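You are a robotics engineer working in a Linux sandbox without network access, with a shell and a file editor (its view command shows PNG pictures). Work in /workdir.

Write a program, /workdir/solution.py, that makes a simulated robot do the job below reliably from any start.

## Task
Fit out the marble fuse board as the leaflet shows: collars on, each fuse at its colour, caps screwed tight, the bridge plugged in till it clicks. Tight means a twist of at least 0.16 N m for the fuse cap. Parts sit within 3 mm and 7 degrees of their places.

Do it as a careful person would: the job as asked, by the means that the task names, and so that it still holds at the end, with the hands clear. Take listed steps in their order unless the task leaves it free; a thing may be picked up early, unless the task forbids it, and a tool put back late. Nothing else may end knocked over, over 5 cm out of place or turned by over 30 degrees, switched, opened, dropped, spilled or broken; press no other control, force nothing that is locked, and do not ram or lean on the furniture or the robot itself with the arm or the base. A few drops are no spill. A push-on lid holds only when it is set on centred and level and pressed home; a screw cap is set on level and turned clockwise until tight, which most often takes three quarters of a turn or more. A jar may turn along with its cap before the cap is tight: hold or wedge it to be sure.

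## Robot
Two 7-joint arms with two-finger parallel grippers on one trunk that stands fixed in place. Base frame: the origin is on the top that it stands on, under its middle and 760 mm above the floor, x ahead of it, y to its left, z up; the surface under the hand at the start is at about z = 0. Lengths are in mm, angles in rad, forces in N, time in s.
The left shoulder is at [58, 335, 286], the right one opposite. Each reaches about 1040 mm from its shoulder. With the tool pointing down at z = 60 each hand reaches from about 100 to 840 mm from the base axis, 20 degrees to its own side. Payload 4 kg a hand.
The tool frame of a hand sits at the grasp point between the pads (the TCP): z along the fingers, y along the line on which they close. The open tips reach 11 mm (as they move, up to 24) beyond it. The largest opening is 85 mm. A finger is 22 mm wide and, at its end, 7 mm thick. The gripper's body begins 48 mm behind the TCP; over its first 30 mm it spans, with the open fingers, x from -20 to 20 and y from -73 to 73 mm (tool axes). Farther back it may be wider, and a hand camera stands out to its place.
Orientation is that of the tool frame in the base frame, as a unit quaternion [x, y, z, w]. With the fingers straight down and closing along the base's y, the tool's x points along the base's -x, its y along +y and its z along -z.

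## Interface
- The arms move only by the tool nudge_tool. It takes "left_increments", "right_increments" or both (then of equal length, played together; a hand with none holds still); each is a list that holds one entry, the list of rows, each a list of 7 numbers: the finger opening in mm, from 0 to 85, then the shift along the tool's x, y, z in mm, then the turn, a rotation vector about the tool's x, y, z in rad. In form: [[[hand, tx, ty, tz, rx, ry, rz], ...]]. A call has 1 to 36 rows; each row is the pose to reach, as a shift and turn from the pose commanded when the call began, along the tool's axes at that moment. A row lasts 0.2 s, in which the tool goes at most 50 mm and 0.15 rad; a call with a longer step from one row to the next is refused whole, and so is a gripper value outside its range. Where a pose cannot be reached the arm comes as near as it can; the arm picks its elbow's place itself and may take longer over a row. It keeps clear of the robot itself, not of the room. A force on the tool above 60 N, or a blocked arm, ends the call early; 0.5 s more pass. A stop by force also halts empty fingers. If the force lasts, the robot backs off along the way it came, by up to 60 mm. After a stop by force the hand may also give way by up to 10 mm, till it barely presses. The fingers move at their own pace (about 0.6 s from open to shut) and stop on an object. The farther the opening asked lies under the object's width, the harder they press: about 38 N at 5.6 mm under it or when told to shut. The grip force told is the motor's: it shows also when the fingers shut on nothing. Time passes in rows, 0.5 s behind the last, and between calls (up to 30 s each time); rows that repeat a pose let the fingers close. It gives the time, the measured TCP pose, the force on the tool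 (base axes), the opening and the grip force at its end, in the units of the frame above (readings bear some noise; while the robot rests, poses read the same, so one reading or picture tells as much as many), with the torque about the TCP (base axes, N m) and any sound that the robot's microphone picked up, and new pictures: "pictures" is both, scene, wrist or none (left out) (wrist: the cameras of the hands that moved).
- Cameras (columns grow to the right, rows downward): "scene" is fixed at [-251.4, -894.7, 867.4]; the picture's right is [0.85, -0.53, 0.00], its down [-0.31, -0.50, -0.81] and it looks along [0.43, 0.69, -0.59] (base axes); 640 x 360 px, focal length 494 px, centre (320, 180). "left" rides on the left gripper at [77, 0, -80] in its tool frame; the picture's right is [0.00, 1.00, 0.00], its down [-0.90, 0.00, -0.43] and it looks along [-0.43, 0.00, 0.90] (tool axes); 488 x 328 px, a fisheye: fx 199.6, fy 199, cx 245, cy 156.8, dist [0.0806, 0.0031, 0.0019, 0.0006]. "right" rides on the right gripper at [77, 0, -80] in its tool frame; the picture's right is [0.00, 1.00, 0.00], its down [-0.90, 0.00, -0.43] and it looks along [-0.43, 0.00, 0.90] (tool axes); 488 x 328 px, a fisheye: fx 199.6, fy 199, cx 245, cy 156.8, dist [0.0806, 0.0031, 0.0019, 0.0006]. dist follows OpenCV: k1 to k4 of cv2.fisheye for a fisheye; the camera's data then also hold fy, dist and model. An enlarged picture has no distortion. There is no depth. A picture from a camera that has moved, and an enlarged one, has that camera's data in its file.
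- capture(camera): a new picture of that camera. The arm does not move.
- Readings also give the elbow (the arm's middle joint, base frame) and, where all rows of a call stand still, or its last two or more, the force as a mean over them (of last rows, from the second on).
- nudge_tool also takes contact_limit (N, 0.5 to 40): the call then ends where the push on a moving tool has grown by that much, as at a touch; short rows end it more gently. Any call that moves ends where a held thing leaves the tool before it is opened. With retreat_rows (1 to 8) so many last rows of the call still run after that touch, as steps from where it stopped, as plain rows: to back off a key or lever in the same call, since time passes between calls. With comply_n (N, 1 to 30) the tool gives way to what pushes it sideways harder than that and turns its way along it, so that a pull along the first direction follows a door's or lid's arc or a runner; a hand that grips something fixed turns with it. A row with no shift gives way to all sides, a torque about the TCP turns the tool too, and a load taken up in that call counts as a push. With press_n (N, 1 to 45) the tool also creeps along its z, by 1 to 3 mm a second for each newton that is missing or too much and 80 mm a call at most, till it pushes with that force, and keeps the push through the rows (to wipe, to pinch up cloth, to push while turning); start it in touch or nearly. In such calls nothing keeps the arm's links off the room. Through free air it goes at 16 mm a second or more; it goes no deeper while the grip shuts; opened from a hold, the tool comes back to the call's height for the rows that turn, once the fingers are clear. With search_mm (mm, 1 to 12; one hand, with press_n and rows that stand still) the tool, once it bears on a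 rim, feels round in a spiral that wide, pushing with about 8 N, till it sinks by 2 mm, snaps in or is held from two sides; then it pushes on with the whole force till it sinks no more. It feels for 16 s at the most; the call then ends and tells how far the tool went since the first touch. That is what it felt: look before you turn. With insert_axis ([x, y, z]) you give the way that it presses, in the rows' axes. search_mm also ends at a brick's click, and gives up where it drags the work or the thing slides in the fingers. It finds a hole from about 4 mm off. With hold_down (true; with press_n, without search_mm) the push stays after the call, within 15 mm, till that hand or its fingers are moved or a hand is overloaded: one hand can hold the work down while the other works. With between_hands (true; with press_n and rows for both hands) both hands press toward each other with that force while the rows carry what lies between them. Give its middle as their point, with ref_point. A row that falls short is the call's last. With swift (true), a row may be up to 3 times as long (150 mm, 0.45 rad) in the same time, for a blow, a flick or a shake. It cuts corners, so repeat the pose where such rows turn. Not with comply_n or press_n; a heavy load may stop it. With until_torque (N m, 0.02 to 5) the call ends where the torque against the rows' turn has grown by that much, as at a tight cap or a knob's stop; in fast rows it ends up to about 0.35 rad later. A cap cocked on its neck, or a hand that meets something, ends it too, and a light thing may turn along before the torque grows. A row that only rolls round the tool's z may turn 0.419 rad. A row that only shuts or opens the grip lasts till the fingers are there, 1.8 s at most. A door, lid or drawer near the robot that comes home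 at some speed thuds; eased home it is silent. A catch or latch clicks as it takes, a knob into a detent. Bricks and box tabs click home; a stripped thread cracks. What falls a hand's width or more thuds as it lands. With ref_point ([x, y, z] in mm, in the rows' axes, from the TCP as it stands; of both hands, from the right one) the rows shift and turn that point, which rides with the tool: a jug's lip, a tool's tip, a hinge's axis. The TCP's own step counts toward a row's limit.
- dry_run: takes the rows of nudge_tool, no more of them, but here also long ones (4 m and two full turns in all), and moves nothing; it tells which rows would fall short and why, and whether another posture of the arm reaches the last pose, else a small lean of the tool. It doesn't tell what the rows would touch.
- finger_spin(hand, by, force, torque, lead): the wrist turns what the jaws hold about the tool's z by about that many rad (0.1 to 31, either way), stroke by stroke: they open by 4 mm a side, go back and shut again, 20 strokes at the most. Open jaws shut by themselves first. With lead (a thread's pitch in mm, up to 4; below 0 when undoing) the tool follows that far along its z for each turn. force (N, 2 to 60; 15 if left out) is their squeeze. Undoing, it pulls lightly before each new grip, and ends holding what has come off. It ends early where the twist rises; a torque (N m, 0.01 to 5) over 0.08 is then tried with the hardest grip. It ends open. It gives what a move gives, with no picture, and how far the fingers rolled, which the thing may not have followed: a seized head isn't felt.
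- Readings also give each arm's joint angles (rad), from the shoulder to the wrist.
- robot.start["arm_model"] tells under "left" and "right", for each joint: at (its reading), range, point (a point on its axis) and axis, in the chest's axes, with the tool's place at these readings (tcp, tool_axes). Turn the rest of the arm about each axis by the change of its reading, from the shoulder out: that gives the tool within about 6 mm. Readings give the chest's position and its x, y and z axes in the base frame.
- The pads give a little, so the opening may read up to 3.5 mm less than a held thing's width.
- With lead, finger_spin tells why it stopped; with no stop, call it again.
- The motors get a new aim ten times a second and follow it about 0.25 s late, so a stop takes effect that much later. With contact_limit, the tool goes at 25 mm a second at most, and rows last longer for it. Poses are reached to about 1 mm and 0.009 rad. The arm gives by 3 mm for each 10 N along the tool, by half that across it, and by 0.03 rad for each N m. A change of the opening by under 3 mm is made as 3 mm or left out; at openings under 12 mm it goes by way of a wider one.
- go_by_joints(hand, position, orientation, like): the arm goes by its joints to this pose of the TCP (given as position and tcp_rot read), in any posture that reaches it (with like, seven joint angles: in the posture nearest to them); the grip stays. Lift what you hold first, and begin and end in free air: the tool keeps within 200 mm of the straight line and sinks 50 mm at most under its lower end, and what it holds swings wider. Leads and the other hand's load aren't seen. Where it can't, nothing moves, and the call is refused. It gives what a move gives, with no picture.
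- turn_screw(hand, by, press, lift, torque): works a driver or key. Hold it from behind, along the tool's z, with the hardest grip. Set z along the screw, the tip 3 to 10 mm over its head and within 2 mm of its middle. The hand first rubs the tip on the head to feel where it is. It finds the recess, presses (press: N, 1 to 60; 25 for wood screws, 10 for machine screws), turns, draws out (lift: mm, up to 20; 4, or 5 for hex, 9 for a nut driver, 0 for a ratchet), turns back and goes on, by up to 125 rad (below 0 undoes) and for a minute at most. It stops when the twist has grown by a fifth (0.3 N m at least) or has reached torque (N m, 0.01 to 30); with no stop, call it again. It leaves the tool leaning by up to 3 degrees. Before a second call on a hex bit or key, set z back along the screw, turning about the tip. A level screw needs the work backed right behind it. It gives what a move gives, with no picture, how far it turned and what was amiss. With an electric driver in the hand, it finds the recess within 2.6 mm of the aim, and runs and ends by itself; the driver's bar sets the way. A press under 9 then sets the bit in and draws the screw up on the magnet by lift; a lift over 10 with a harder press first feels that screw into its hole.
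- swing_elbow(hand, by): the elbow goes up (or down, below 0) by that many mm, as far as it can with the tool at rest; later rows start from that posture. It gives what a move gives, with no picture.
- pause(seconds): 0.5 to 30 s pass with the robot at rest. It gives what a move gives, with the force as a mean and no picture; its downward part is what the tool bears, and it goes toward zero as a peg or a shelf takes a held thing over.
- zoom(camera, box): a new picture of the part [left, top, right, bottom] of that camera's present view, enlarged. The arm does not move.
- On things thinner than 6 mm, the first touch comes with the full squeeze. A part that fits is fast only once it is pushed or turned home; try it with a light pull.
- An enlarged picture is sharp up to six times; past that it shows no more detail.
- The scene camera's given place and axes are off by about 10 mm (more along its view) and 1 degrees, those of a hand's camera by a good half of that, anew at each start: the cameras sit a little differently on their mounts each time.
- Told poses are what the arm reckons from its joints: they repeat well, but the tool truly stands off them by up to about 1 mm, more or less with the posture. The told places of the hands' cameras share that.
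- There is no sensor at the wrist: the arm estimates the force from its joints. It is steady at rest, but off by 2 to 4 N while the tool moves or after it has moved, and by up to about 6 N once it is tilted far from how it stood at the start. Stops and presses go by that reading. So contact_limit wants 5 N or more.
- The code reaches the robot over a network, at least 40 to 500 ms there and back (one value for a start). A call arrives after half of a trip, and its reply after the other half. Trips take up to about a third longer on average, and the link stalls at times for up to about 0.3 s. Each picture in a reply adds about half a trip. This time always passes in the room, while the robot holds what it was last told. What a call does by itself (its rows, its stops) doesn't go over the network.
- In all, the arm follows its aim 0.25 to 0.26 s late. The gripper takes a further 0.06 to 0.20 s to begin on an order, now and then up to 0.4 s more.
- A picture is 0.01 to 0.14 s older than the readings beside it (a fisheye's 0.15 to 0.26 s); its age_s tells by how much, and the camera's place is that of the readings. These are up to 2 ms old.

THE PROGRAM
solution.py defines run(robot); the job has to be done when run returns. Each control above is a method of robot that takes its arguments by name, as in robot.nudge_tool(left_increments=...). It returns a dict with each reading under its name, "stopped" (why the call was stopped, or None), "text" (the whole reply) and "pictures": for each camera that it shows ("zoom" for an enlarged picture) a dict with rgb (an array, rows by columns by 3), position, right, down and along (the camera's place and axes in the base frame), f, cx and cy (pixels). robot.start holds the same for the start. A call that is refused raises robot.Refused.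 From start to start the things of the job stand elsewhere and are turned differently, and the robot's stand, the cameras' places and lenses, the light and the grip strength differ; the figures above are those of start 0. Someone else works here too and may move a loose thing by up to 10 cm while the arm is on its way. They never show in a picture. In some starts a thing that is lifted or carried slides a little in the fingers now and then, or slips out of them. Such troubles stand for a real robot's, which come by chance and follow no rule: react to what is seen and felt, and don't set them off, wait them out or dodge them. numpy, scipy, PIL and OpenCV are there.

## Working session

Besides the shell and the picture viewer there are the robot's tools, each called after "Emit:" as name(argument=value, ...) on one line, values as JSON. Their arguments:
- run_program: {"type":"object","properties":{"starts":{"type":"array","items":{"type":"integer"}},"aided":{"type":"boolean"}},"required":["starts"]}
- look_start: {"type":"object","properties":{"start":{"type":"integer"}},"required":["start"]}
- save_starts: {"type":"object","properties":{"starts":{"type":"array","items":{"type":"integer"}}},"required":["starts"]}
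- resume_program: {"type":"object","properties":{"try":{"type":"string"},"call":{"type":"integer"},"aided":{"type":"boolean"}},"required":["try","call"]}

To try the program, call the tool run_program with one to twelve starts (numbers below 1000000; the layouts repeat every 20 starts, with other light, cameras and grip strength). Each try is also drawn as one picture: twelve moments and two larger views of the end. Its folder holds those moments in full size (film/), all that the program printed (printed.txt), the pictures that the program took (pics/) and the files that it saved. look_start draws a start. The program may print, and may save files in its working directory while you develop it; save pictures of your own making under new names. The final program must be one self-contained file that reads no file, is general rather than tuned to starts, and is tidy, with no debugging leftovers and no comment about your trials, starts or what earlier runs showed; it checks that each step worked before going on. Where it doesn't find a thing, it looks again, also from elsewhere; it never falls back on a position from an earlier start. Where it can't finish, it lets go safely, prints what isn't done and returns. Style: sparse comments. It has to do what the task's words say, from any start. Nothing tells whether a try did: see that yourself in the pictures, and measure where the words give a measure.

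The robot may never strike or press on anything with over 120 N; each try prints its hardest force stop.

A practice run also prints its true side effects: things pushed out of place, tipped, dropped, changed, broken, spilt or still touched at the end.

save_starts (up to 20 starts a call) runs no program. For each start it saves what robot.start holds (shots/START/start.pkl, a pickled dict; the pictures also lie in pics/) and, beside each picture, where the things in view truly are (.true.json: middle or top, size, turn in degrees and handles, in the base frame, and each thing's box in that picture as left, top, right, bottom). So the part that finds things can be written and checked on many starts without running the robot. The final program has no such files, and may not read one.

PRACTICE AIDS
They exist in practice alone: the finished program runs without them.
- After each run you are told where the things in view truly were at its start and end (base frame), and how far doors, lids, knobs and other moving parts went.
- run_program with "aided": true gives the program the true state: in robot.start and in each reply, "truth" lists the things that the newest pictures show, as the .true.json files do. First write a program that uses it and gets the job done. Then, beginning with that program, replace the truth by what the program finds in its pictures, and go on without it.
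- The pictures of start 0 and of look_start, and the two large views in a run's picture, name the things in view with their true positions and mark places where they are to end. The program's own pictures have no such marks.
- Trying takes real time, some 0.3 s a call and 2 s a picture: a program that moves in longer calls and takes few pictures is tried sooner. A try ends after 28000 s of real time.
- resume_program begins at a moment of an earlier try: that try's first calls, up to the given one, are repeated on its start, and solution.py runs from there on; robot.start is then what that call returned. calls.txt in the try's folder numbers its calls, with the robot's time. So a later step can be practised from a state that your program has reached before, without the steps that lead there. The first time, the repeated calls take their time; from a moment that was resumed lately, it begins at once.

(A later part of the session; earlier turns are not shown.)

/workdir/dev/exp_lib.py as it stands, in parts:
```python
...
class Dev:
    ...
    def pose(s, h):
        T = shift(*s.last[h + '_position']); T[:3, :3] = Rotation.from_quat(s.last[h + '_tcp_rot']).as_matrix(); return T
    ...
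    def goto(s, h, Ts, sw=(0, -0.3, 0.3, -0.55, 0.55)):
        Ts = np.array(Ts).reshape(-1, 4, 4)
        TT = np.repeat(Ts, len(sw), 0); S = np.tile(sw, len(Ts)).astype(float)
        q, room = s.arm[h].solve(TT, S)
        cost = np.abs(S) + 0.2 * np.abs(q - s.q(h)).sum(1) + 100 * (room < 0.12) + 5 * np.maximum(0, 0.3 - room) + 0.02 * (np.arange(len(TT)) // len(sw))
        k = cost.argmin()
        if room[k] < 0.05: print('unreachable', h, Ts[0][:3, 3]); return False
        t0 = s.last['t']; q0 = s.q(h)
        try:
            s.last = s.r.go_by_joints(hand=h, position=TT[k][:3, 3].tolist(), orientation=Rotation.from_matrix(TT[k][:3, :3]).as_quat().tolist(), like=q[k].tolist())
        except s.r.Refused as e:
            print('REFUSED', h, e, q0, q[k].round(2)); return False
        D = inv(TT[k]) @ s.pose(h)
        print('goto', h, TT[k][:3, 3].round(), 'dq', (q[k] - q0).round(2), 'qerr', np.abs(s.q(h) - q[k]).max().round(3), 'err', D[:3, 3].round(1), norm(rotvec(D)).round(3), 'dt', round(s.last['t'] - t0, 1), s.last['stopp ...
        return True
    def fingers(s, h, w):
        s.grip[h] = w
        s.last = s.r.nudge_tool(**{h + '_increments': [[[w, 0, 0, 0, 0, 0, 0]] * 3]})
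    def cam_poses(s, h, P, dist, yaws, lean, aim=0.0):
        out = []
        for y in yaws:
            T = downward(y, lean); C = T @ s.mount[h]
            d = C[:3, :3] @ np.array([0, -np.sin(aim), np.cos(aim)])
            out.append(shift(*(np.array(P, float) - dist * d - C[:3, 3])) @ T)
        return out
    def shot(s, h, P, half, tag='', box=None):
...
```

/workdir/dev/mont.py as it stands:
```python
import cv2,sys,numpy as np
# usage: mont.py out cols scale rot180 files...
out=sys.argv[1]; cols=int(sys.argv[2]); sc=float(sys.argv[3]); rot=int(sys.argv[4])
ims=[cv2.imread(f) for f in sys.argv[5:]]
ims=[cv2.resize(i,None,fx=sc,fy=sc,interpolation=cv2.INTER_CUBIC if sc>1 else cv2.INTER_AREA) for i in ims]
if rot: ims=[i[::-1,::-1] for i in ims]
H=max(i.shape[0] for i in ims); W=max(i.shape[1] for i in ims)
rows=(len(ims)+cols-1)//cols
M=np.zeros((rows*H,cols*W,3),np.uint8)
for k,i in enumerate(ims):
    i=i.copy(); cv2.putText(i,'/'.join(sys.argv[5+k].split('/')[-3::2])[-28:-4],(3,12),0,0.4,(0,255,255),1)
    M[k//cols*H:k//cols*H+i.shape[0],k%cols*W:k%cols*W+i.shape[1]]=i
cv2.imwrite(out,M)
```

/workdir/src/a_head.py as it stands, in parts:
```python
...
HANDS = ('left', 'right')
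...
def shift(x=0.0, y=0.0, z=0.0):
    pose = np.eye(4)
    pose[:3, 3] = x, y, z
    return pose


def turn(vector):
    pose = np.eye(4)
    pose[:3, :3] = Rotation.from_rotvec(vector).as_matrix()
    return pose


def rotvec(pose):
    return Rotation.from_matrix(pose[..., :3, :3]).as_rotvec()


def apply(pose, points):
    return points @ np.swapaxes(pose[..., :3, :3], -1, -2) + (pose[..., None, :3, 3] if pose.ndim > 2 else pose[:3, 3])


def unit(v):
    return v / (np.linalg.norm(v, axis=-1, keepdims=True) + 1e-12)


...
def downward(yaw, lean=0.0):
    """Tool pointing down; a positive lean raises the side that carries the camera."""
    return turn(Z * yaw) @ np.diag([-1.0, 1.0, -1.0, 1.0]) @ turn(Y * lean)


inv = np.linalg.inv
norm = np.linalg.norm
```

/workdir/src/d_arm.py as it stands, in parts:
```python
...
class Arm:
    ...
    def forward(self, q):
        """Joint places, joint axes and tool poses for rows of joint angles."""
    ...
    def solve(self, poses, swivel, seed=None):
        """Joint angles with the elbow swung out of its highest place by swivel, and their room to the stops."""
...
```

```bash
cd /workdir; ls -la --time-style=full-iso runs/005_start3 | head -8; ls -la --time-style=full-iso solution.py; cd runs/005_start3/pics;  Z=($(ls *zoom.png)); python3 ../../../dev/mont.py /workdir/pics/m.png 4 0.8 0 ${Z[@]:0:3} ${Z[@]:7:9}
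```

```text
total 12776
drwxr-xr-x 4 agent agent    4096 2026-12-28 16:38:39.131347505 +0000 .
drwxr-xr-x 6 agent agent    4096 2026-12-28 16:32:32.367329971 +0000 ..
-rw-r--r-- 1 agent agent     627 1970-01-01 00:00:00.000000000 +0000 calls.txt
drwxr-xr-x 2 agent agent    4096 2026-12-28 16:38:39.123347504 +0000 film
-rw-r--r-- 1 agent agent 1508920 1970-01-01 00:00:00.000000000 +0000 film.png
drwxr-xr-x 2 agent agent    4096 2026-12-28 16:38:12.802646645 +0000 pics
-rw-r--r-- 1 agent agent    2118 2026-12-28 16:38:09.828380913 +0000 printed.txt
-rw-r--r-- 1 agent agent 9906 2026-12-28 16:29:28.250696263 +0000 solution.py
```

View /workdir/pics/m.png

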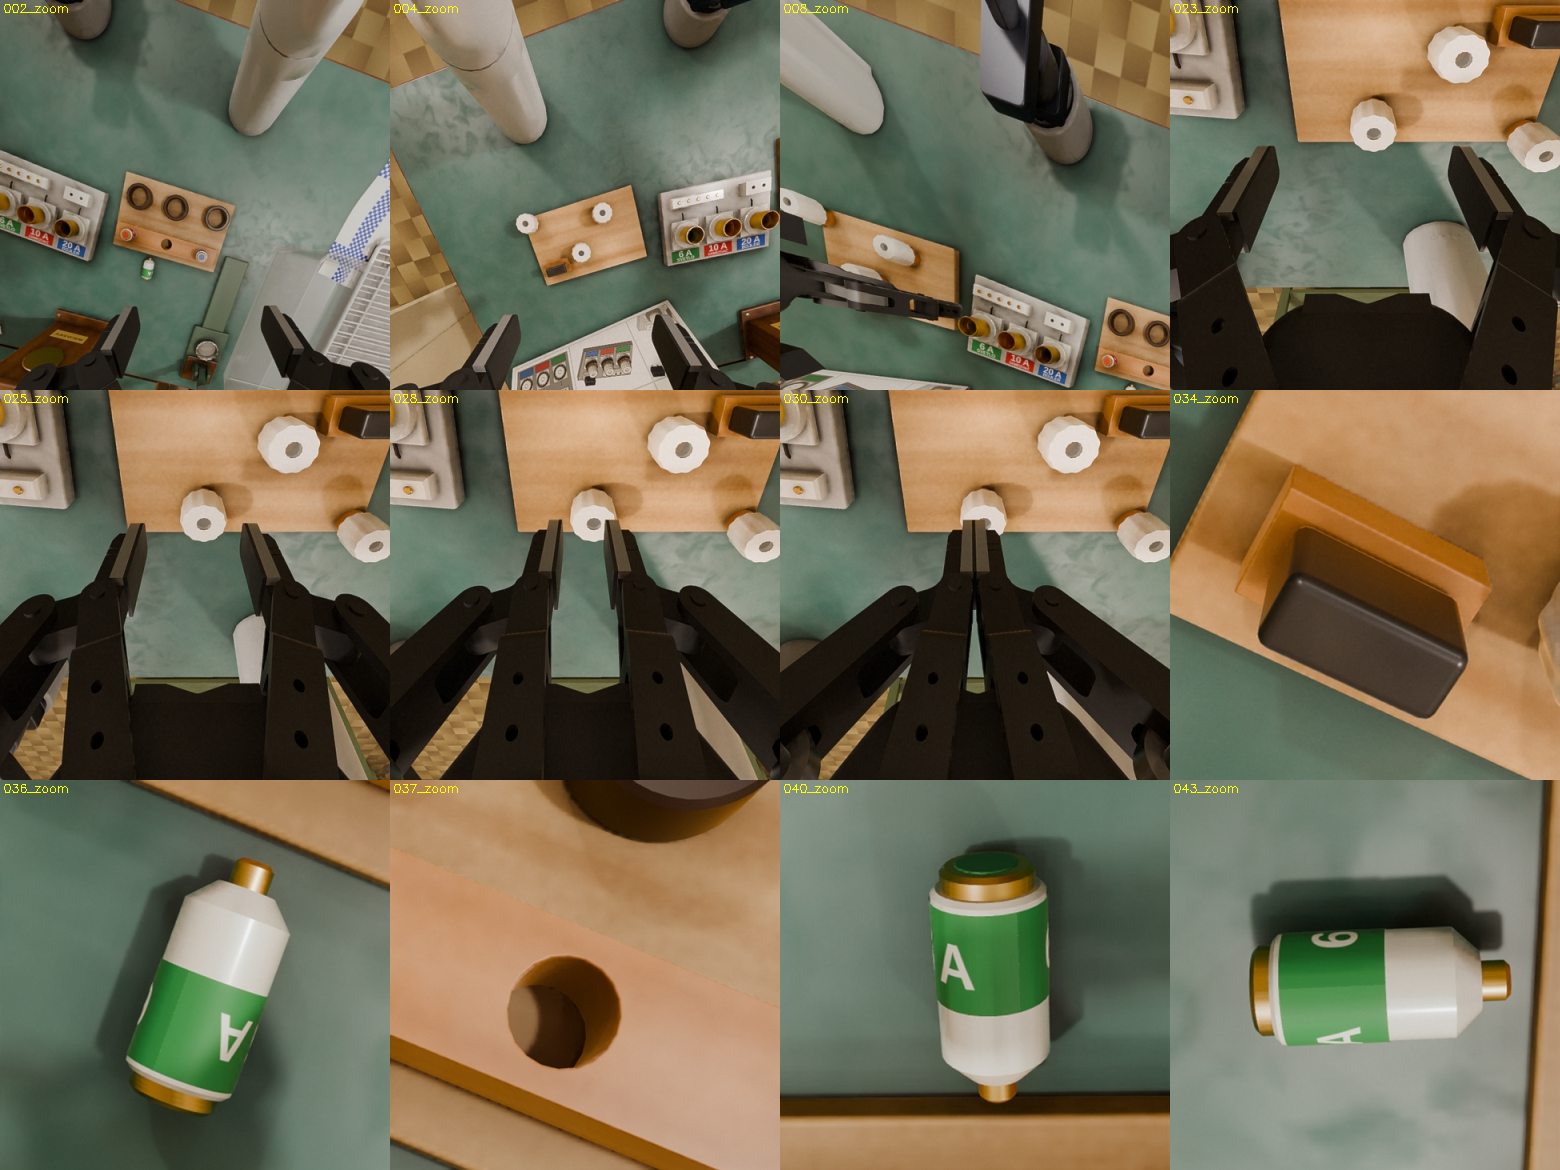

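```bash
cd /workdir; for r in 004_start2 005_start3; do ls -l --time-style=full-iso runs/$r/shot*.pkl runs/$r/pics/000_left.png runs/$r/printed.txt runs/$r/solution.py| awk '{print $7,$9}' | cut -c1-8,19-; done; cat runs/005_start3/calls.txt | tr '\n' ';'; uptime
```

```text
00:00:00 runs/004_start2/pics/000_left.png
16:22:28 runs/004_start2/printed.txt
16:18:50 runs/004_start2/shot001.pkl
16:18:55 runs/004_start2/shot002.pkl
16:19:00 runs/004_start2/shot003.pkl
16:19:25 runs/004_start2/shot004.pkl
16:19:29 runs/004_start2/shot005.pkl
16:19:33 runs/004_start2/shot006.pkl
16:20:01 runs/004_start2/shot007.pkl
16:20:12 runs/004_start2/shot008.pkl
16:20:32 runs/004_start2/shot009.pkl
16:20:36 runs/004_start2/shot010.pkl
16:20:40 runs/004_start2/shot011.pkl
16:21:08 runs/004_start2/shot012.pkl
16:21:23 runs/004_start2/shot013.pkl
16:21:27 runs/004_start2/shot014.pkl
16:22:00 runs/004_start2/shot015.pkl
16:22:03 runs/004_start2/shot016.pkl
16:22:33 runs/004_start2/shot017.pkl
16:22:36 runs/004_start2/shot018.pkl
16:17:34 runs/004_start2/solution.py
00:00:00 runs/005_start3/pics/000_left.png
16:38:09 runs/005_start3/printed.txt
16:32:46 runs/005_start3/shot001.pkl
16:32:57 runs/005_start3/shot002.pkl
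16:33:24 runs/005_start3/shot003.pkl
16:33:44 runs/005_start3/shot004.pkl
16:33:52 runs/005_start3/shot005.pkl
16:34:00 runs/005_start3/shot006.pkl
16:34:33 runs/005_start3/shot007.pkl
16:35:07 runs/005_start3/shot008.pkl
16:35:17 runs/005_start3/shot009.pkl
16:35:29 runs/005_start3/shot010.pkl
16:35:43 runs/005_start3/shot011.pkl
16:36:33 runs/005_start3/shot012.pkl
16:36:54 runs/005_start3/shot013.pkl
16:36:58 runs/005_start3/shot014.pkl
16:37:42 runs/005_start3/shot015.pkl
16:38:12 runs/005_start3/shot016.pkl
16:32:32 runs/005_start3/solution.py
1 1.7 s go_by_joints;2 2.0 s zoom;3 5.0 s go_by_joints;4 5.3 s zoom;5 15.9 s go_by_joints;6 16.2 s zoom;7 21.9 s go_by_joints;8 22.2 s zoom;9 24.1 s nudge_tool;10 24.4 s zoom;11 26.4 s nudge_tool;12 26.7 s zoom;13 36.8 s go_by_joints;14 37.1 s zoom;15 38.2 s go_by_joints;16 44.8 s go_by_joints;17 46.8 s nudge_tool;18 47.1 s zoom;19 49.0 s nudge_tool;20 49.3 s zoom;21 51.1 s nudge_tool;22 51.4 s zoom;23 53.2 s nudge_tool;24 53.5 s zoom;25 55.6 s nudge_tool;26 62.8 s go_by_joints;27 63.1 s zoom;28 66.0 s go_by_joints;29 66.3 s zoom;30 66.7 s zoom;31 76.0 s go_by_joints;32 76.3 s zoom;33 82.0 s go_by_joints;34 82.3 s zoom; 16:39:04 up  1:04,  0 users,  load average: 0.01, 0.02, 0.00
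```

```bash
cd /workdir; cat > dev/t_ik2.py <<'E'
import pickle,time
exec(open('src/a_head.py').read()+open('src/d_arm.py').read())
np.set_printoptions(suppress=True,precision=2,linewidth=160)
st=pickle.load(open('shots/2/start.pkl','rb'))
def swivel(a,q):
    P,A,T=a.forward(q[None]); reach=P[0,5]-a.shoulder; side=unit(np.cross(Z,reach)); up=np.cross(unit(reach),side); e=P[0,3]-a.shoulder
    return np.arctan2(e@side,e@up)
def track(a,q,T1,W=np.ones(7),n=40):
    T0=a.forward(q[None])[2][0]; w=rotvec(inv(T0)@T1)
    for k in range(1,n+1):
        T=T0@turn(w*k/n); T[:3,3]=T0[:3,3]+(T1[:3,3]-T0[:3,3])*k/n
        for _ in range(3):
            P,A,t=a.forward(q[None]); P,A,t=P[0],A[0],t[0]
            e=np.r_[(T[:3,3]-t[:3,3])/1000,rotvec(T@inv(t))]
            J=np.c_[np.cross(A,t[:3,3]-P)/1000,A].T*W
            q=q+W*(J.T@np.linalg.solve(J@J.T+1e-6*np.eye(6),e))
    return q
seq={'right':[st['right_joint angles'],[0.518, 0.702, -0.382, 1.47, -0.086, 1.3, 2.327],[1.384, 0.356, 0.009, 2.025, 0.433, 0.754, 1.445],[-0.546, 0.473, -1.389, 2.473, 0.782, 0.225, 3.081],[0.717, 0.942, -0.881, 1.243, 0.634, 1.696, 2.962],None,[-0.525, 0.632, -0.581, 1.988, 0.356, 1.098, 2.869],[1.166, 0.354, 0.148, 2.3, 0.386, 0.775, 0.606],[0.819, 0.34, 0.339, 2.519, 0.571, 0.506, 0.721]],
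'left':[st['left_joint angles'],None,[-0.665, 1.014, -1.361, 1.911, 0.691, 1.44, 2.135]]}
for h in seq:
    a=Arm(st,h); q=np.array(seq[h][0])
    for n in seq[h][1:]:
        if n is None:
            q=track(a,q,shift(*((350,-100,250) if h=='right' else (380,380,330)))@downward(0)); continue
        n=np.array(n); p=track(a,q,a.forward(n[None])[2][0])
        print(h,'pred',p,round(swivel(a,p),2),'real',n,round(swivel(a,n),2)); q=n
for s in range(20):
    st=pickle.load(open(f'shots/{s}/start.pkl','rb')); print(s,[round(swivel(Arm(st,h),np.array(st[h+'_joint angles'])),2) for h in HANDS],[st[h+'_joint angles'][6] for h in HANDS],end=' | ')
E
python3 dev/t_ik2.py
```

```text
right pred [ 0.53  0.7  -0.36  1.47 -0.1   1.3   2.34] -0.26 real [ 0.52  0.7  -0.38  1.47 -0.09  1.3   2.33] -0.28
right pred [ 1.26  0.36 -0.15  2.02  0.51  0.78  1.37] -0.08 real [1.38 0.36 0.01 2.02 0.43 0.75 1.45] -0.02
right pred [-0.51  0.39 -1.28  2.47  0.27  0.17  3.61] -0.45 real [-0.55  0.47 -1.39  2.47  0.78  0.23  3.08] -0.57
right pred [ 0.72  0.94 -0.88  1.24  0.63  1.69  2.96] -0.72 real [ 0.72  0.94 -0.88  1.24  0.63  1.7   2.96] -0.72
right pred [-0.51  0.63 -0.56  1.99  0.34  1.09  2.89] -0.34 real [-0.53  0.63 -0.58  1.99  0.36  1.1   2.87] -0.36
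right pred [ 0.8   0.38 -0.31  2.29  0.55  0.85  0.39] -0.14 real [1.17 0.35 0.15 2.3  0.39 0.78 0.61] 0.04
right pred [0.84 0.34 0.36 2.52 0.56 0.5  0.74] 0.11 real [0.82 0.34 0.34 2.52 0.57 0.51 0.72] 0.1
left pred [-0.67  1.02 -1.36  1.91  0.69  1.44  2.13] 1.05 real [-0.67  1.01 -1.36  1.91  0.69  1.44  2.13] 1.05
0 [np.float64(0.32), np.float64(-0.1)] [2.747, 2.405] | 1 [np.float64(-0.14), np.float64(-0.08)] [-2.716, 2.356] | 2 [np.float64(0.87), np.float64(-0.11)] [2.208, 2.403] | 3 [np.float64(0.52), np.float64(-0.31)] [2.581, 2.505] | 4 [np.float64(0.6), np.float64(-0.23)] [2.604, 2.375] | 5 [np.float64(0.79), np.float64(-0.29)] [2.567, 2.421] | 6 [np.float64(0.08), np.float64(-0.2)] [2.815, 2.4] | 7 [np.float64(0.72), np.float64(-0.28)] [2.456, 2.414] | 8 [np.float64(1.14), np.float64(-0.28)] [2.339, 2.423] | 9 [np.float64(0.41), np.float64(-0.11)] [2.763, 2.407] | 10 [np.float64(0.22), np.float64(-0.3)] [2.566, 2.466] | 11 [np.float64(0.48), np.float64(-0.3)] [2.648, 2.538] | 12 [np.float64(0.29), np.float64(-0.64)] [2.44, 2.459] | 13 [np.float64(-0.6), np.float64(-0.32)] [-2.594, 2.445] | 14 [np.float64(-0.54), np.float64(-0.3)] [-2.642, 2.442] | 15 [np.float64(0.84), np.float64(-0.29)] [2.368, 2.464] | 16 [np.float64(-0.4), np.float64(-0.22)] [-2.742, 2.431] | 17 [np.float64(0.23), np.float64(-0.57)] [2.534, 2.447] | 18 [np.float64(0.89), np.float64(-0.08)] [2.231, 2.379] | 19 [np.float64(0.59), np.float64(-0.26)] [2.571, 2.403] | 
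```

```bash
cd /workdir; cat >> dev/exp_lib.py <<'E'
    def swivel(s, h):
        a = s.arm[h]; P, A, T = a.forward(s.q(h)[None]); reach = P[0, 5] - a.shoulder; side = unit(np.cross(Z, reach)); up = np.cross(unit(reach), side); e = P[0, 3] - a.shoulder
        return np.arctan2(e @ side, e @ up)
    def plan(s, h, Ts):
        sw = (0, -0.3, 0.3, -0.55, 0.55)
        Ts = np.array(Ts).reshape(-1, 4, 4)
        TT = np.repeat(Ts, len(sw), 0); S = np.tile(sw, len(Ts)).astype(float)
        q, room = s.arm[h].solve(TT, S)
        cost = np.abs(S - s.swivel(h)) + 0.5 * np.abs(q - s.q(h)).max(1) + 100 * (room < 0.12) + 5 * np.maximum(0, 0.3 - room) + 0.02 * (np.arange(len(TT)) // len(sw))
        k = cost.argmin()
        if room[k] < 0.05: print('unreachable', h, Ts[0][:3, 3]); return None
        u = np.linspace(0, 1, 121)
        T = s.arm[h].forward(s.q(h) + u[:, None] * (q[k] - s.q(h)))[2]
        T[:, 2, 3] = np.maximum(T[:, 2, 3], T[0, 2, 3] + u * (T[-1, 2, 3] - T[0, 2, 3]))
        T[-1] = TT[k]; T[0] = s.pose(h)
        D = inv(T[:-1]) @ T[1:]
        c = np.r_[0, np.cumsum(np.maximum(norm(D[:, :3, 3], axis=1) / 42, norm(rotvec(D), axis=1) / 0.128))]
        n = int(np.ceil(c[-1]))
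        return T[np.minimum(120, np.searchsorted(c, np.arange(1, n + 1) * c[-1] / n))], q[k], S[k]
    def travel(s, **goals):
        plans = {h: s.plan(h, T) for h, T in goals.items()}
        if any(p is None for p in plans.values()): return False
        n = max(len(p[0]) for p in plans.values()); t0 = s.last['t']
        for a in range(0, n, 20):
            kw = {}
            for h, p in plans.items():
                D = inv(s.pose(h)) @ p[0][np.minimum(np.arange(a, min(n, a + 20)), len(p[0]) - 1)]
                kw[h + '_increments'] = [np.c_[np.full(len(D), s.grip[h]), D[:, :3, 3], rotvec(D)].tolist()]
            s.last = s.r.nudge_tool(**kw)
            if s.last['stopped']: print('STOP', s.last['stopped']); return False
        for h, p in plans.items():
            D = inv(p[0][-1]) @ s.pose(h)
            print('travel', h, p[0][-1][:3, 3].round(), 'rows', n, 'dt', round(s.last['t'] - t0, 1), 'err', D[:3, 3].round(1), norm(rotvec(D)).round(3), 'sw', p[2], round(s.swivel(h), 2), 'q', s.q(h))
        return True
E
cat src/a_head.py src/d_arm.py dev/exp_lib.py > solution.py; cat > dev/exp_data.py <<'E'

def run(robot):
    g = Dev(robot)
    th = {}
    def note(r):
        for t in r['truth']: th[(t['name'], tuple(t['centre']))] = t
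    note(robot.start)
    yaws = [0, 0.25, -0.25, 0.5, -0.5]
    if abs(g.swivel('left')) > 0.7:
        g.goto('left', g.cam_poses('left', (360, 280, 0), 400, yaws, 0.44), sw=(0.55,))
    g.travel(left=g.cam_poses('left', (360, 280, 0), 400, yaws, 0.44), right=g.cam_poses('right', (360, -280, 0), 400, yaws, 0.44))
    for h in HANDS:
        note(g.shot(h, None, 0, 'wide', box=[135, 35, 355, 225]))
    B = [t for k, t in th.items() if k[0] == 'marble fuse board'][0]['centre']
    for h in HANDS:
        g.shot(h, (320, 0, 0), 190, 'middle')
    parts = [t for k, t in th.items() if k[0] in ('socket collar', 'fuse cap', 'two pin bridge') or k[0].endswith(' fuse')]
    for t in parts:
        g.shot('left' if t['centre'][1] > B[1] else 'right', t['centre'], 50, 'far ' + t['name'])
    for h, sg in (('right', -1), ('left', 1)):
        for lean, ys, d in ((0.3, [-0.3 * sg, 0, 0.3 * sg], 240), (0.0, [1.1 * sg, -1.3 * sg, 2 * sg], 230)):
            if g.travel(**{h: g.cam_poses(h, B, d, ys, lean, 0.15)}):
                g.shot(h, B, 125, 'board')
        g.shot(h, apply(g.pose(h), np.zeros(3)), 60, 'fingers')
        own = [t for t in parts if (t['centre'][1] > B[1]) == (h == 'left')]
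        odd = lambda t: -abs(t['tilt']) - (t['foot_top_z'][0] < 5)
        kinds = (('collar',), (' fuse',)) if h == 'left' else (('cap',), ('bridge',))
        for kind in kinds:
            t = sorted([t for t in own if t['name'].endswith(kind[0])], key=odd)[0]
            c = np.array(t['centre'])
            Ts = [shift(*c) @ downward(y, l) @ shift(0, 0, -100) for l in (0.2, 0.35, 0.5) for y in (0, 0.3, -0.3, 0.6, -0.6)]
            if g.travel(**{h: Ts}):
                g.shot(h, c, 50, 'near ' + t['name'])
        if h == 'right':
            g.travel(right=g.cam_poses('right', (340, -330, 0), 330, yaws, 0.44))
E
cat dev/exp_data.py >> solution.py
```

```text
(no output)
```

Emit:
run_program(starts=[22,26,32,38], aided=true)

```text
start 22: the program ran to its end; ended at 28 s after 34 calls; force stops 0; side effects: none; picture: runs/006_start22/film.png
truly, at the start (base frame, mm): marble fuse board middle [281.0, 25.0, 30.0], turned 80.0 degrees; socket collar middle [225.0, 365.0, 19.0], turned -90.0 degrees; green fuse middle [300.0, 290.0, 35.0], turned -90.0 degrees; socket collar middle [225.0, 290.0, 19.0], turned -90.0 degrees; red fuse middle [300.0, 215.0, 35.0], turned -90.0 degrees; socket collar middle [202.0, 219.0, 19.0], turned 12.0 degrees; blue fuse middle [300.0, 365.0, 35.0], turned -90.0 degrees; two pin bridge middle [284.0, -376.0, 9.0], turned 78.0 degrees; fuse cap middle [194.0, -206.0, 28.0], turned 162.0 degrees; fuse cap middle [268.0, -233.0, 28.0], turned 36.0 degrees; fuse cap middle [209.0, -427.0, 18.0], turned -50.0 degrees; nutcracker lever middle [603.0, 448.0, 200.0], turned to 100.0 degrees (shut 0.0, open 100.0); coffee mill crank middle [600.0, 36.0, 237.0], turned to 0.0 degrees (shut 0.0, open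 360.0); fuse board leaflet middle [597.0, -159.0, 133.0], turned -87.0 degrees; nutcracker middle [463.0, 448.0, 29.0], turned -90.0 degrees; fuse rack middle [260.0, 290.0, 16.0], turned -90.0 degrees
truly, at the end (base frame, mm): marble fuse board middle [281.0, 25.0, 30.0], turned 80.0 degrees; socket collar middle [225.0, 365.0, 19.0], turned -90.0 degrees; green fuse middle [300.0, 290.0, 35.0], turned -90.0 degrees; socket collar middle [225.0, 290.0, 19.0], turned -90.0 degrees; red fuse middle [300.0, 215.0, 35.0], turned -90.0 degrees; socket collar middle [202.0, 219.0, 19.0], turned 12.0 degrees; blue fuse middle [300.0, 365.0, 35.0], turned -90.0 degrees; two pin bridge middle [284.0, -376.0, 9.0], turned 78.0 degrees; fuse cap middle [194.0, -206.0, 28.0], turned 162.0 degrees; fuse cap middle [268.0, -233.0, 28.0], turned 36.0 degrees; fuse cap middle [209.0, -427.0, 18.0], turned -50.0 degrees; fuse rack middle [260.0, 290.0, 16.0], turned -90.0 degrees; cap board middle [260.0, -230.0, 13.0], turned -90.0 degrees; nutcracker middle [463.0, 448.0, 29.0], turned -90.0 degrees; fuse board leaflet middle [597.0, -159.0, 133.0], turned -87.0 degrees; nutcracker lever middle [603.0, 448.0, 200.0], turned to 100.0 degrees (shut 0.0, open 100.0)
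truly, parts that move: nutcracker lever turns from 0 (shut) to 100 (open) degrees: 100 at the start, 100 to 100 on the way, 100 at the end; coffee mill crank turns from 0 (shut) to 360 (open) degrees: 0 at the start, 0 to 0 on the way, 0 at the end
travel left [394. 287. 296.] rows 6 dt 2.0 err [ 0.3 -0.5 -0.6] 0.005 sw 0.55 0.54 q [-0.538  0.562 -0.93   1.464  0.187  1.693  2.487]
travel right [ 389. -298.  296.] rows 6 dt 2.0 err [ 0.2 -0.6  0.1] 0.007 sw 0.0 -0.04 q [-0.101  0.365 -0.033  1.543 -0.175  1.641  2.733]
travel right [329.   9. 172.] rows 9 dt 5.8 err [-0.  -1.   2.5] 0.007 sw 0.0 -0.13 q [ 0.588  0.552 -0.199  1.639 -0.169  1.115  2.159]
travel right [284.  16. 171.] rows 7 dt 2.3 err [-0.1  1.1 -1.5] 0.004 sw 0.0 0.02 q [ 1.056  0.394  0.087  1.833 -0.044  0.913  1.094]
travel right [ 225. -438.  116.] rows 13 dt 4.1 err [-0.3  0.  -0.4] 0.004 sw -0.3 -0.06 q [-0.717  0.257 -0.154  2.374  0.051  0.712  3.067]
travel right [ 303. -382.  107.] rows 3 dt 2.2 err [-0.8 -0.8 -0.1] 0.009 sw -0.3 -0.18 q [-0.548  0.401 -0.401  2.222  0.185  0.764  2.848]
travel right [ 369. -348.  226.] rows 4 dt 2.4 err [ 1.1 -0.2  0.4] 0.011 sw -0.3 -0.22 q [-0.496  0.438 -0.431  1.719 -0.003  1.415  2.714]
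travel left [331.  39. 172.] rows 7 dt 2.2 err [-0.  -0.3  0.5] 0.003 sw 0.55 0.53 q [ 0.082  0.649 -0.864  1.723  0.229  1.098  1.861]
travel left [287.  34. 171.] rows 7 dt 2.3 err [-0.7 -0.5  0.1] 0.004 sw 0.55 0.25 q [ 0.476  0.387 -0.571  1.936  0.26   0.894  0.864]
travel left [241. 376. 117.] rows 10 dt 3.2 err [ 1.   0.7 -0.8] 0.005 sw 0.3 0.21 q [-0.888  0.286 -0.648  2.4    0.155  0.702  2.66 ]
travel left [319. 296. 133.] rows 3 dt 1.6 err [-1.3 -1.1  0.7] 0.009 sw 0.3 0.31 q [-0.511  0.412 -0.726  2.164  0.239  0.853  2.464]

start 26: the program ran to its end; ended at 24 s after 34 calls; force stops 0; side effects: none; picture: runs/006_start26/film.png
truly, at the start (base frame, mm): marble fuse board middle [354.0, 23.0, 30.0], turned -178.0 degrees; socket collar middle [275.0, 365.0, 19.0], turned -90.0 degrees; green fuse middle [350.0, 290.0, 35.0], turned -90.0 degrees; socket collar middle [275.0, 290.0, 19.0], turned -90.0 degrees; red fuse middle [350.0, 215.0, 35.0], turned -90.0 degrees; socket collar middle [275.0, 215.0, 19.0], turned -90.0 degrees; blue fuse middle [350.0, 365.0, 35.0], turned -90.0 degrees; two pin bridge middle [316.0, -379.0, 13.0], turned 135.0 degrees; fuse cap middle [294.0, -153.0, 28.0], turned 124.0 degrees; fuse cap middle [272.0, -238.0, 28.0], turned -92.0 degrees; fuse cap middle [247.0, -329.0, 28.0], turned 180.0 degrees; coffee mill crank middle [650.0, 36.0, 237.0], turned to 0.0 degrees (shut 0.0, open 360.0); fuse rack middle [310.0, 290.0, 16.0], turned -90.0 degrees; cap board middle [307.0, -239.0, 13.0], turned -92.0 degrees; fuse board leaflet middle [635.0, -319.0, 133.0], turned -91.0 degrees; nutcracker lever middle [652.0, 448.0, 200.0], turned to 100.0 degrees (shut 0.0, open 100.0)
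truly, at the end (base frame, mm): marble fuse board middle [354.0, 23.0, 30.0], turned -178.0 degrees; socket collar middle [275.0, 365.0, 19.0], turned -90.0 degrees; green fuse middle [350.0, 290.0, 35.0], turned -90.0 degrees; socket collar middle [275.0, 290.0, 19.0], turned -90.0 degrees; red fuse middle [350.0, 215.0, 35.0], turned -90.0 degrees; socket collar middle [275.0, 215.0, 19.0], turned -90.0 degrees; blue fuse middle [350.0, 365.0, 35.0], turned -90.0 degrees; two pin bridge middle [316.0, -379.0, 13.0], turned 135.0 degrees; fuse cap middle [294.0, -153.0, 28.0], turned 124.0 degrees; fuse cap middle [272.0, -238.0, 28.0], turned -92.0 degrees; fuse cap middle [247.0, -329.0, 28.0], turned 180.0 degrees; fuse rack middle [310.0, 290.0, 16.0], turned -90.0 degrees; cap board middle [307.0, -239.0, 13.0], turned -92.0 degrees; nutcracker middle [513.0, 448.0, 29.0], turned -90.0 degrees; fuse board leaflet middle [635.0, -319.0, 133.0], turned -91.0 degrees; nutcracker lever middle [652.0, 448.0, 200.0], turned to 100.0 degrees (shut 0.0, open 100.0)
truly, parts that move: coffee mill crank turns from 0 (shut) to 360 (open) degrees: 0 at the start, 0 to 0 on the way, 0 at the end; nutcracker lever turns from 0 (shut) to 100 (open) degrees: 100 at the start, 100 to 100 on the way, 100 at the end
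travel left [392. 288. 296.] rows 5 dt 1.6 err [ 0.1 -0.2  0.3] 0.002 sw 0.3 0.56 q [-0.562  0.571 -0.967  1.475  0.199  1.691  2.473]
travel right [ 392. -288.  296.] rows 5 dt 1.6 err [ 0.7  0.  -0.1] 0.004 sw -0.3 -0.29 q [-0.34   0.447 -0.548  1.485  0.037  1.667  2.681]
travel right [402.   8. 172.] rows 8 dt 4.7 err [-0.5  0.2  2. ] 0.011 sw -0.3 -0.38 q [ 0.34   0.726 -0.518  1.403  0.082  1.243  2.037]
travel right [358.  15. 171.] rows 7 dt 2.2 err [-1.3 -0.8 -0.7] 0.011 sw -0.3 -0.14 q [ 0.689  0.492 -0.239  1.691  0.138  0.963  1.061]
travel right [ 310. -164.  126.] rows 5 dt 2.1 err [ 0.1  0.4 -0.3] 0.006 sw -0.3 -0.25 q [-0.024  0.407 -0.559  2.145  0.049  0.738  2.005]
travel right [ 335. -385.  111.] rows 6 dt 2.0 err [-0.2 -0.5  0.3] 0.006 sw -0.3 -0.26 q [-0.627  0.466 -0.536  2.122  0.262  0.833  2.758]
travel right [ 369. -346.  226.] rows 4 dt 1.6 err [1.3 0.9 0.5] 0.01 sw -0.3 -0.27 q [-0.559  0.456 -0.539  1.717  0.035  1.415  2.649]
travel left [402.  38. 172.] rows 7 dt 2.7 err [-1.9  0.4 -1.3] 0.007 sw 0.55 0.6 q [ 0.072  0.764 -0.845  1.501  0.29   1.236  1.925]
travel left [358.  31. 171.] rows 7 dt 3.0 err [ 1.8 -0.  -0.1] 0.003 sw 0.55 0.29 q [ 0.4    0.487 -0.555  1.784  0.309  0.958  0.962]
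travel left [291. 376. 117.] rows 10 dt 3.0 err [0.  1.3 0. ] 0.003 sw 0.3 0.32 q [-0.874  0.412 -0.745  2.26   0.265  0.773  2.48 ]
travel left [366. 301. 133.] rows 3 dt 1.4 err [ 0.1 -1.2  0. ] 0.006 sw 0.3 0.37 q [-0.559  0.496 -0.74   2.042  0.251  0.892  2.222]

start 32: the program ran to its end; ended at 25 s after 34 calls; force stops 0; side effects: none; picture: runs/006_start32/film.png
truly, at the start (base frame, mm): marble fuse board middle [296.0, -68.0, 30.0], turned -25.0 degrees; socket collar middle [213.0, 325.0, 14.0], turned -127.0 degrees; green fuse middle [300.0, 190.0, 35.0], turned -90.0 degrees; socket collar middle [217.0, 242.0, 19.0], turned 127.0 degrees; red fuse middle [300.0, 115.0, 35.0], turned -90.0 degrees; socket collar middle [225.0, 115.0, 19.0], turned -90.0 degrees; blue fuse middle [300.0, 265.0, 35.0], turned -90.0 degrees; two pin bridge middle [256.0, -375.0, 19.0], turned -89.0 degrees; fuse cap middle [212.0, -226.0, 28.0], turned -177.0 degrees; fuse cap middle [245.0, -307.0, 28.0], turned -160.0 degrees; fuse cap middle [247.0, -434.0, 28.0], turned -176.0 degrees; coffee mill crank middle [600.0, -64.0, 237.0], turned to 0.0 degrees (shut 0.0, open 360.0); fuse board leaflet middle [580.0, -345.0, 133.0], turned -86.0 degrees; fuse rack middle [260.0, 190.0, 16.0], turned -90.0 degrees; nutcracker lever middle [603.0, 348.0, 200.0], turned to 100.0 degrees (shut 0.0, open 100.0); cap board middle [251.0, -324.0, 13.0], turned -88.0 degrees
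truly, at the end (base frame, mm): marble fuse board middle [296.0, -68.0, 30.0], turned -25.0 degrees; socket collar middle [213.0, 325.0, 14.0], turned -127.0 degrees; green fuse middle [300.0, 190.0, 35.0], turned -90.0 degrees; socket collar middle [217.0, 242.0, 19.0], turned 127.0 degrees; red fuse middle [300.0, 115.0, 35.0], turned -90.0 degrees; socket collar middle [225.0, 115.0, 19.0], turned -90.0 degrees; blue fuse middle [300.0, 265.0, 35.0], turned -90.0 degrees; two pin bridge middle [256.0, -375.0, 19.0], turned -89.0 degrees; fuse cap middle [212.0, -226.0, 28.0], turned -177.0 degrees; fuse cap middle [245.0, -307.0, 28.0], turned -160.0 degrees; fuse cap middle [247.0, -434.0, 28.0], turned -176.0 degrees; fuse rack middle [260.0, 190.0, 16.0], turned -90.0 degrees; fuse board leaflet middle [580.0, -345.0, 133.0], turned -86.0 degrees; cap board middle [251.0, -324.0, 13.0], turned -88.0 degrees; nutcracker middle [463.0, 348.0, 29.0], turned -90.0 degrees; nutcracker lever middle [603.0, 348.0, 200.0], turned to 100.0 degrees (shut 0.0, open 100.0)
truly, parts that move: coffee mill crank turns from 0 (shut) to 360 (open) degrees: 0 at the start, 0 to 0 on the way, 0 at the end; nutcracker lever turns from 0 (shut) to 100 (open) degrees: 100 at the start, 100 to 100 on the way, 100 at the end
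travel left [389. 298. 295.] rows 6 dt 1.8 err [ 0.1  0.8 -0.6] 0.007 sw 0.0 0.08 q [-0.171  0.372 -0.134  1.539 -0.148  1.634  2.697]
travel right [ 394. -278.  296.] rows 6 dt 1.8 err [-0.1 -0.1 -0.1] 0.004 sw -0.55 -0.71 q [-0.515  0.661 -1.129  1.438  0.344  1.773  2.517]
travel right [348. -66. 172.] rows 7 dt 4.4 err [0.3 0.3 0. ] 0.008 sw -0.55 -0.69 q [ 2.000e-03  7.590e-01 -1.023e+00  1.655e+00  4.010e-01  1.262e+00
  2.037e+00]
travel right [302. -77. 171.] rows 9 dt 2.6 err [-0.1  0.6  0.3] 0.01 sw -0.55 -0.28 q [ 0.265  0.367 -0.702  2.004  0.316  0.878  0.895]
travel right [ 228. -237.  126.] rows 5 dt 2.0 err [-0.3 -0.3  0.5] 0.01 sw -0.3 -0.44 q [-0.703  0.4   -1.189  2.431  0.307  0.672  1.822]
travel right [ 272. -386.  117.] rows 4 dt 1.6 err [-0.6 -0.4 -0.2] 0.008 sw -0.55 -0.54 q [-1.154  0.543 -1.103  2.29   0.511  0.853  2.215]
travel right [ 375. -328.  226.] rows 6 dt 1.9 err [0.5 1.6 0.5] 0.01 sw -0.55 -0.77 q [-0.677  0.737 -1.183  1.658  0.459  1.604  2.525]
travel left [345. -52. 171.] rows 10 dt 2.9 err [-0.7 -0.3  0.5] 0.002 sw 0.0 0.19 q [ 0.6    0.642 -0.264  1.482 -0.122  1.169  2.077]
travel left [300. -58. 171.] rows 7 dt 2.3 err [-0.2  0.4  0.2] 0.003 sw 0.0 0.01 q [ 1.028  0.487  0.019  1.686 -0.01   0.97   1.033]
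travel left [233. 325. 112.] rows 11 dt 3.3 err [-0.3  0.3 -0.3] 0.004 sw 0.3 0.2 q [-0.513  0.284 -0.628  2.436  0.225  0.684  2.841]
travel left [320. 190. 133.] rows 4 dt 1.7 err [-0.5 -1.   0.9] 0.004 sw 0.3 0.31 q [-0.077  0.459 -0.654  2.066  0.223  0.894  2.433]

start 38: the program ran to its end; ended at 28 s after 34 calls; force stops 0; side effects: none; picture: runs/006_start38/film.png
truly, at the start (base frame, mm): marble fuse board middle [316.0, 48.0, 30.0], turned -87.0 degrees; socket collar middle [275.0, 365.0, 19.0], turned -90.0 degrees; green fuse middle [410.0, 312.0, 11.0], turned -91.0 degrees; socket collar middle [275.0, 290.0, 19.0], turned -90.0 degrees; red fuse middle [350.0, 215.0, 35.0], turned -90.0 degrees; socket collar middle [275.0, 215.0, 19.0], turned -90.0 degrees; blue fuse middle [350.0, 365.0, 35.0], turned -90.0 degrees; two pin bridge middle [344.0, -338.0, 33.0], turned -91.0 degrees; fuse cap middle [321.0, -178.0, 28.0], turned 130.0 degrees; fuse cap middle [312.0, -273.0, 28.0], turned -143.0 degrees; fuse cap middle [290.0, -351.0, 28.0], turned 47.0 degrees; coffee mill crank middle [650.0, 36.0, 237.0], turned to 0.0 degrees (shut 0.0, open 360.0); fuse rack middle [310.0, 290.0, 16.0], turned -90.0 degrees; nutcracker lever middle [653.0, 448.0, 200.0], turned to 100.0 degrees (shut 0.0, open 100.0); fuse board leaflet middle [640.0, -284.0, 133.0], turned -83.0 degrees; cap board middle [305.0, -263.0, 13.0], turned -91.0 degrees
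truly, at the end (base frame, mm): marble fuse board middle [316.0, 48.0, 30.0], turned -87.0 degrees; socket collar middle [275.0, 365.0, 19.0], turned -90.0 degrees; green fuse middle [410.0, 312.0, 11.0], turned -91.0 degrees; socket collar middle [275.0, 290.0, 19.0], turned -90.0 degrees; red fuse middle [350.0, 215.0, 35.0], turned -90.0 degrees; socket collar middle [275.0, 215.0, 19.0], turned -90.0 degrees; blue fuse middle [350.0, 365.0, 35.0], turned -90.0 degrees; two pin bridge middle [344.0, -338.0, 33.0], turned -91.0 degrees; fuse cap middle [321.0, -178.0, 28.0], turned 130.0 degrees; fuse cap middle [312.0, -273.0, 28.0], turned -143.0 degrees; fuse cap middle [290.0, -351.0, 28.0], turned 47.0 degrees; fuse rack middle [310.0, 290.0, 16.0], turned -90.0 degrees; nutcracker middle [513.0, 448.0, 29.0], turned -90.0 degrees; cap board middle [305.0, -263.0, 13.0], turned -91.0 degrees; nutcracker lever middle [653.0, 448.0, 200.0], turned to 100.0 degrees (shut 0.0, open 100.0); crisper box middle [475.0, 606.0, 86.0], turned -90.0 degrees
truly, parts that move: coffee mill crank turns from 0 (shut) to 360 (open) degrees: 0 at the start, 0 to 0 on the way, 0 at the end; nutcracker lever turns from 0 (shut) to 100 (open) degrees: 100 at the start, 100 to 100 on the way, 100 at the end
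travel left [393. 289. 296.] rows 7 dt 2.2 err [ 0.5 -0.4  0.2] 0.004 sw 0.3 0.3 q [-0.349  0.456 -0.562  1.48   0.047  1.67   2.674]
travel right [ 390. -296.  296.] rows 7 dt 2.2 err [ 0.3 -0.1 -0.2] 0.004 sw 0.0 -0.09 q [-0.171  0.368 -0.147  1.538 -0.145  1.63   2.686]
travel right [365.  33. 172.] rows 9 dt 7.0 err [-0.5 -0.6  0.1] 0.005 sw 0.0 -0.19 q [ 0.546  0.646 -0.262  1.471 -0.119  1.194  2.122]
travel right [321.  40. 171.] rows 7 dt 2.5 err [0.2 0.1 0.4] 0.005 sw 0.0 -0.0 q [ 0.983  0.476  0.044  1.7   -0.03   0.963  1.114]
travel right [ 337. -189.  126.] rows 6 dt 2.6 err [-0.8  0.1 -2.2] 0.004 sw 0.0 -0.12 q [ 0.112  0.386 -0.253  2.098 -0.093  0.791  2.264]
travel right [ 363. -344.  131.] rows 4 dt 2.5 err [ 0.4  0.8 -0.2] 0.011 sw -0.3 -0.12 q [-0.271  0.403 -0.244  2.049  0.063  0.89   2.831]
travel right [ 370. -346.  226.] rows 3 dt 1.6 err [-0.1  0.6  0.3] 0.004 sw -0.3 -0.11 q [-0.319  0.415 -0.188  1.717 -0.079  1.426  2.805]
travel left [365.  63. 172.] rows 7 dt 2.3 err [-1.  -0.3 -0.7] 0.005 sw 0.3 0.36 q [ 0.161  0.592 -0.59   1.674  0.07   1.126  2.108]
travel left [320.  57. 171.] rows 7 dt 2.3 err [-0.2  0.3 -0.2] 0.003 sw 0.3 0.15 q [ 0.55   0.354 -0.333  1.936  0.148  0.873  1.082]
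travel left [291. 376. 117.] rows 9 dt 3.1 err [0.2 0.  0.2] 0.007 sw 0.3 0.14 q [-0.562  0.328 -0.339  2.272  0.047  0.742  2.733]
travel left [429. 318. 109.] rows 4 dt 2.0 err [-0.9 -0.9  1.6] 0.006 sw 0.3 0.23 q [-0.267  0.586 -0.368  1.852  0.164  0.937  2.665]
```

```bash
cd /workdir; for r in runs/006*; do ls -l --time-style=full-iso $r/solution.py $r/shot001.pkl $r/shot014.pkl $r/shot024.pkl $r/film.png $r/film | awk '{print $7,$9}' | cut -c1-8,19- | head -4| tr '\n' ' '; echo; done; cd runs; python3 ../dev/mont.py /workdir/pics/m.png 4 0.8 0 $(for r in 006*; do ls $r/pics/*zoom.png | head -3 ; ls $r/pics/*zoom.png | sed -n 17p; done)
```

```text
00:00:00 runs/006_start22/film.png 16:42:24 runs/006_start22/shot001.pkl 16:42:59 runs/006_start22/shot014.pkl 16:45:38 runs/006_start22/shot024.pkl 
00:00:00 runs/006_start26/film.png 16:42:24 runs/006_start26/shot001.pkl 16:42:54 runs/006_start26/shot014.pkl 16:45:12 runs/006_start26/shot024.pkl 
00:00:00 runs/006_start32/film.png 16:42:25 runs/006_start32/shot001.pkl 16:42:55 runs/006_start32/shot014.pkl 16:45:20 runs/006_start32/shot024.pkl 
00:00:00 runs/006_start38/film.png 16:42:33 runs/006_start38/shot001.pkl 16:43:11 runs/006_start38/shot014.pkl 16:45:39 runs/006_start38/shot024.pkl 
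```

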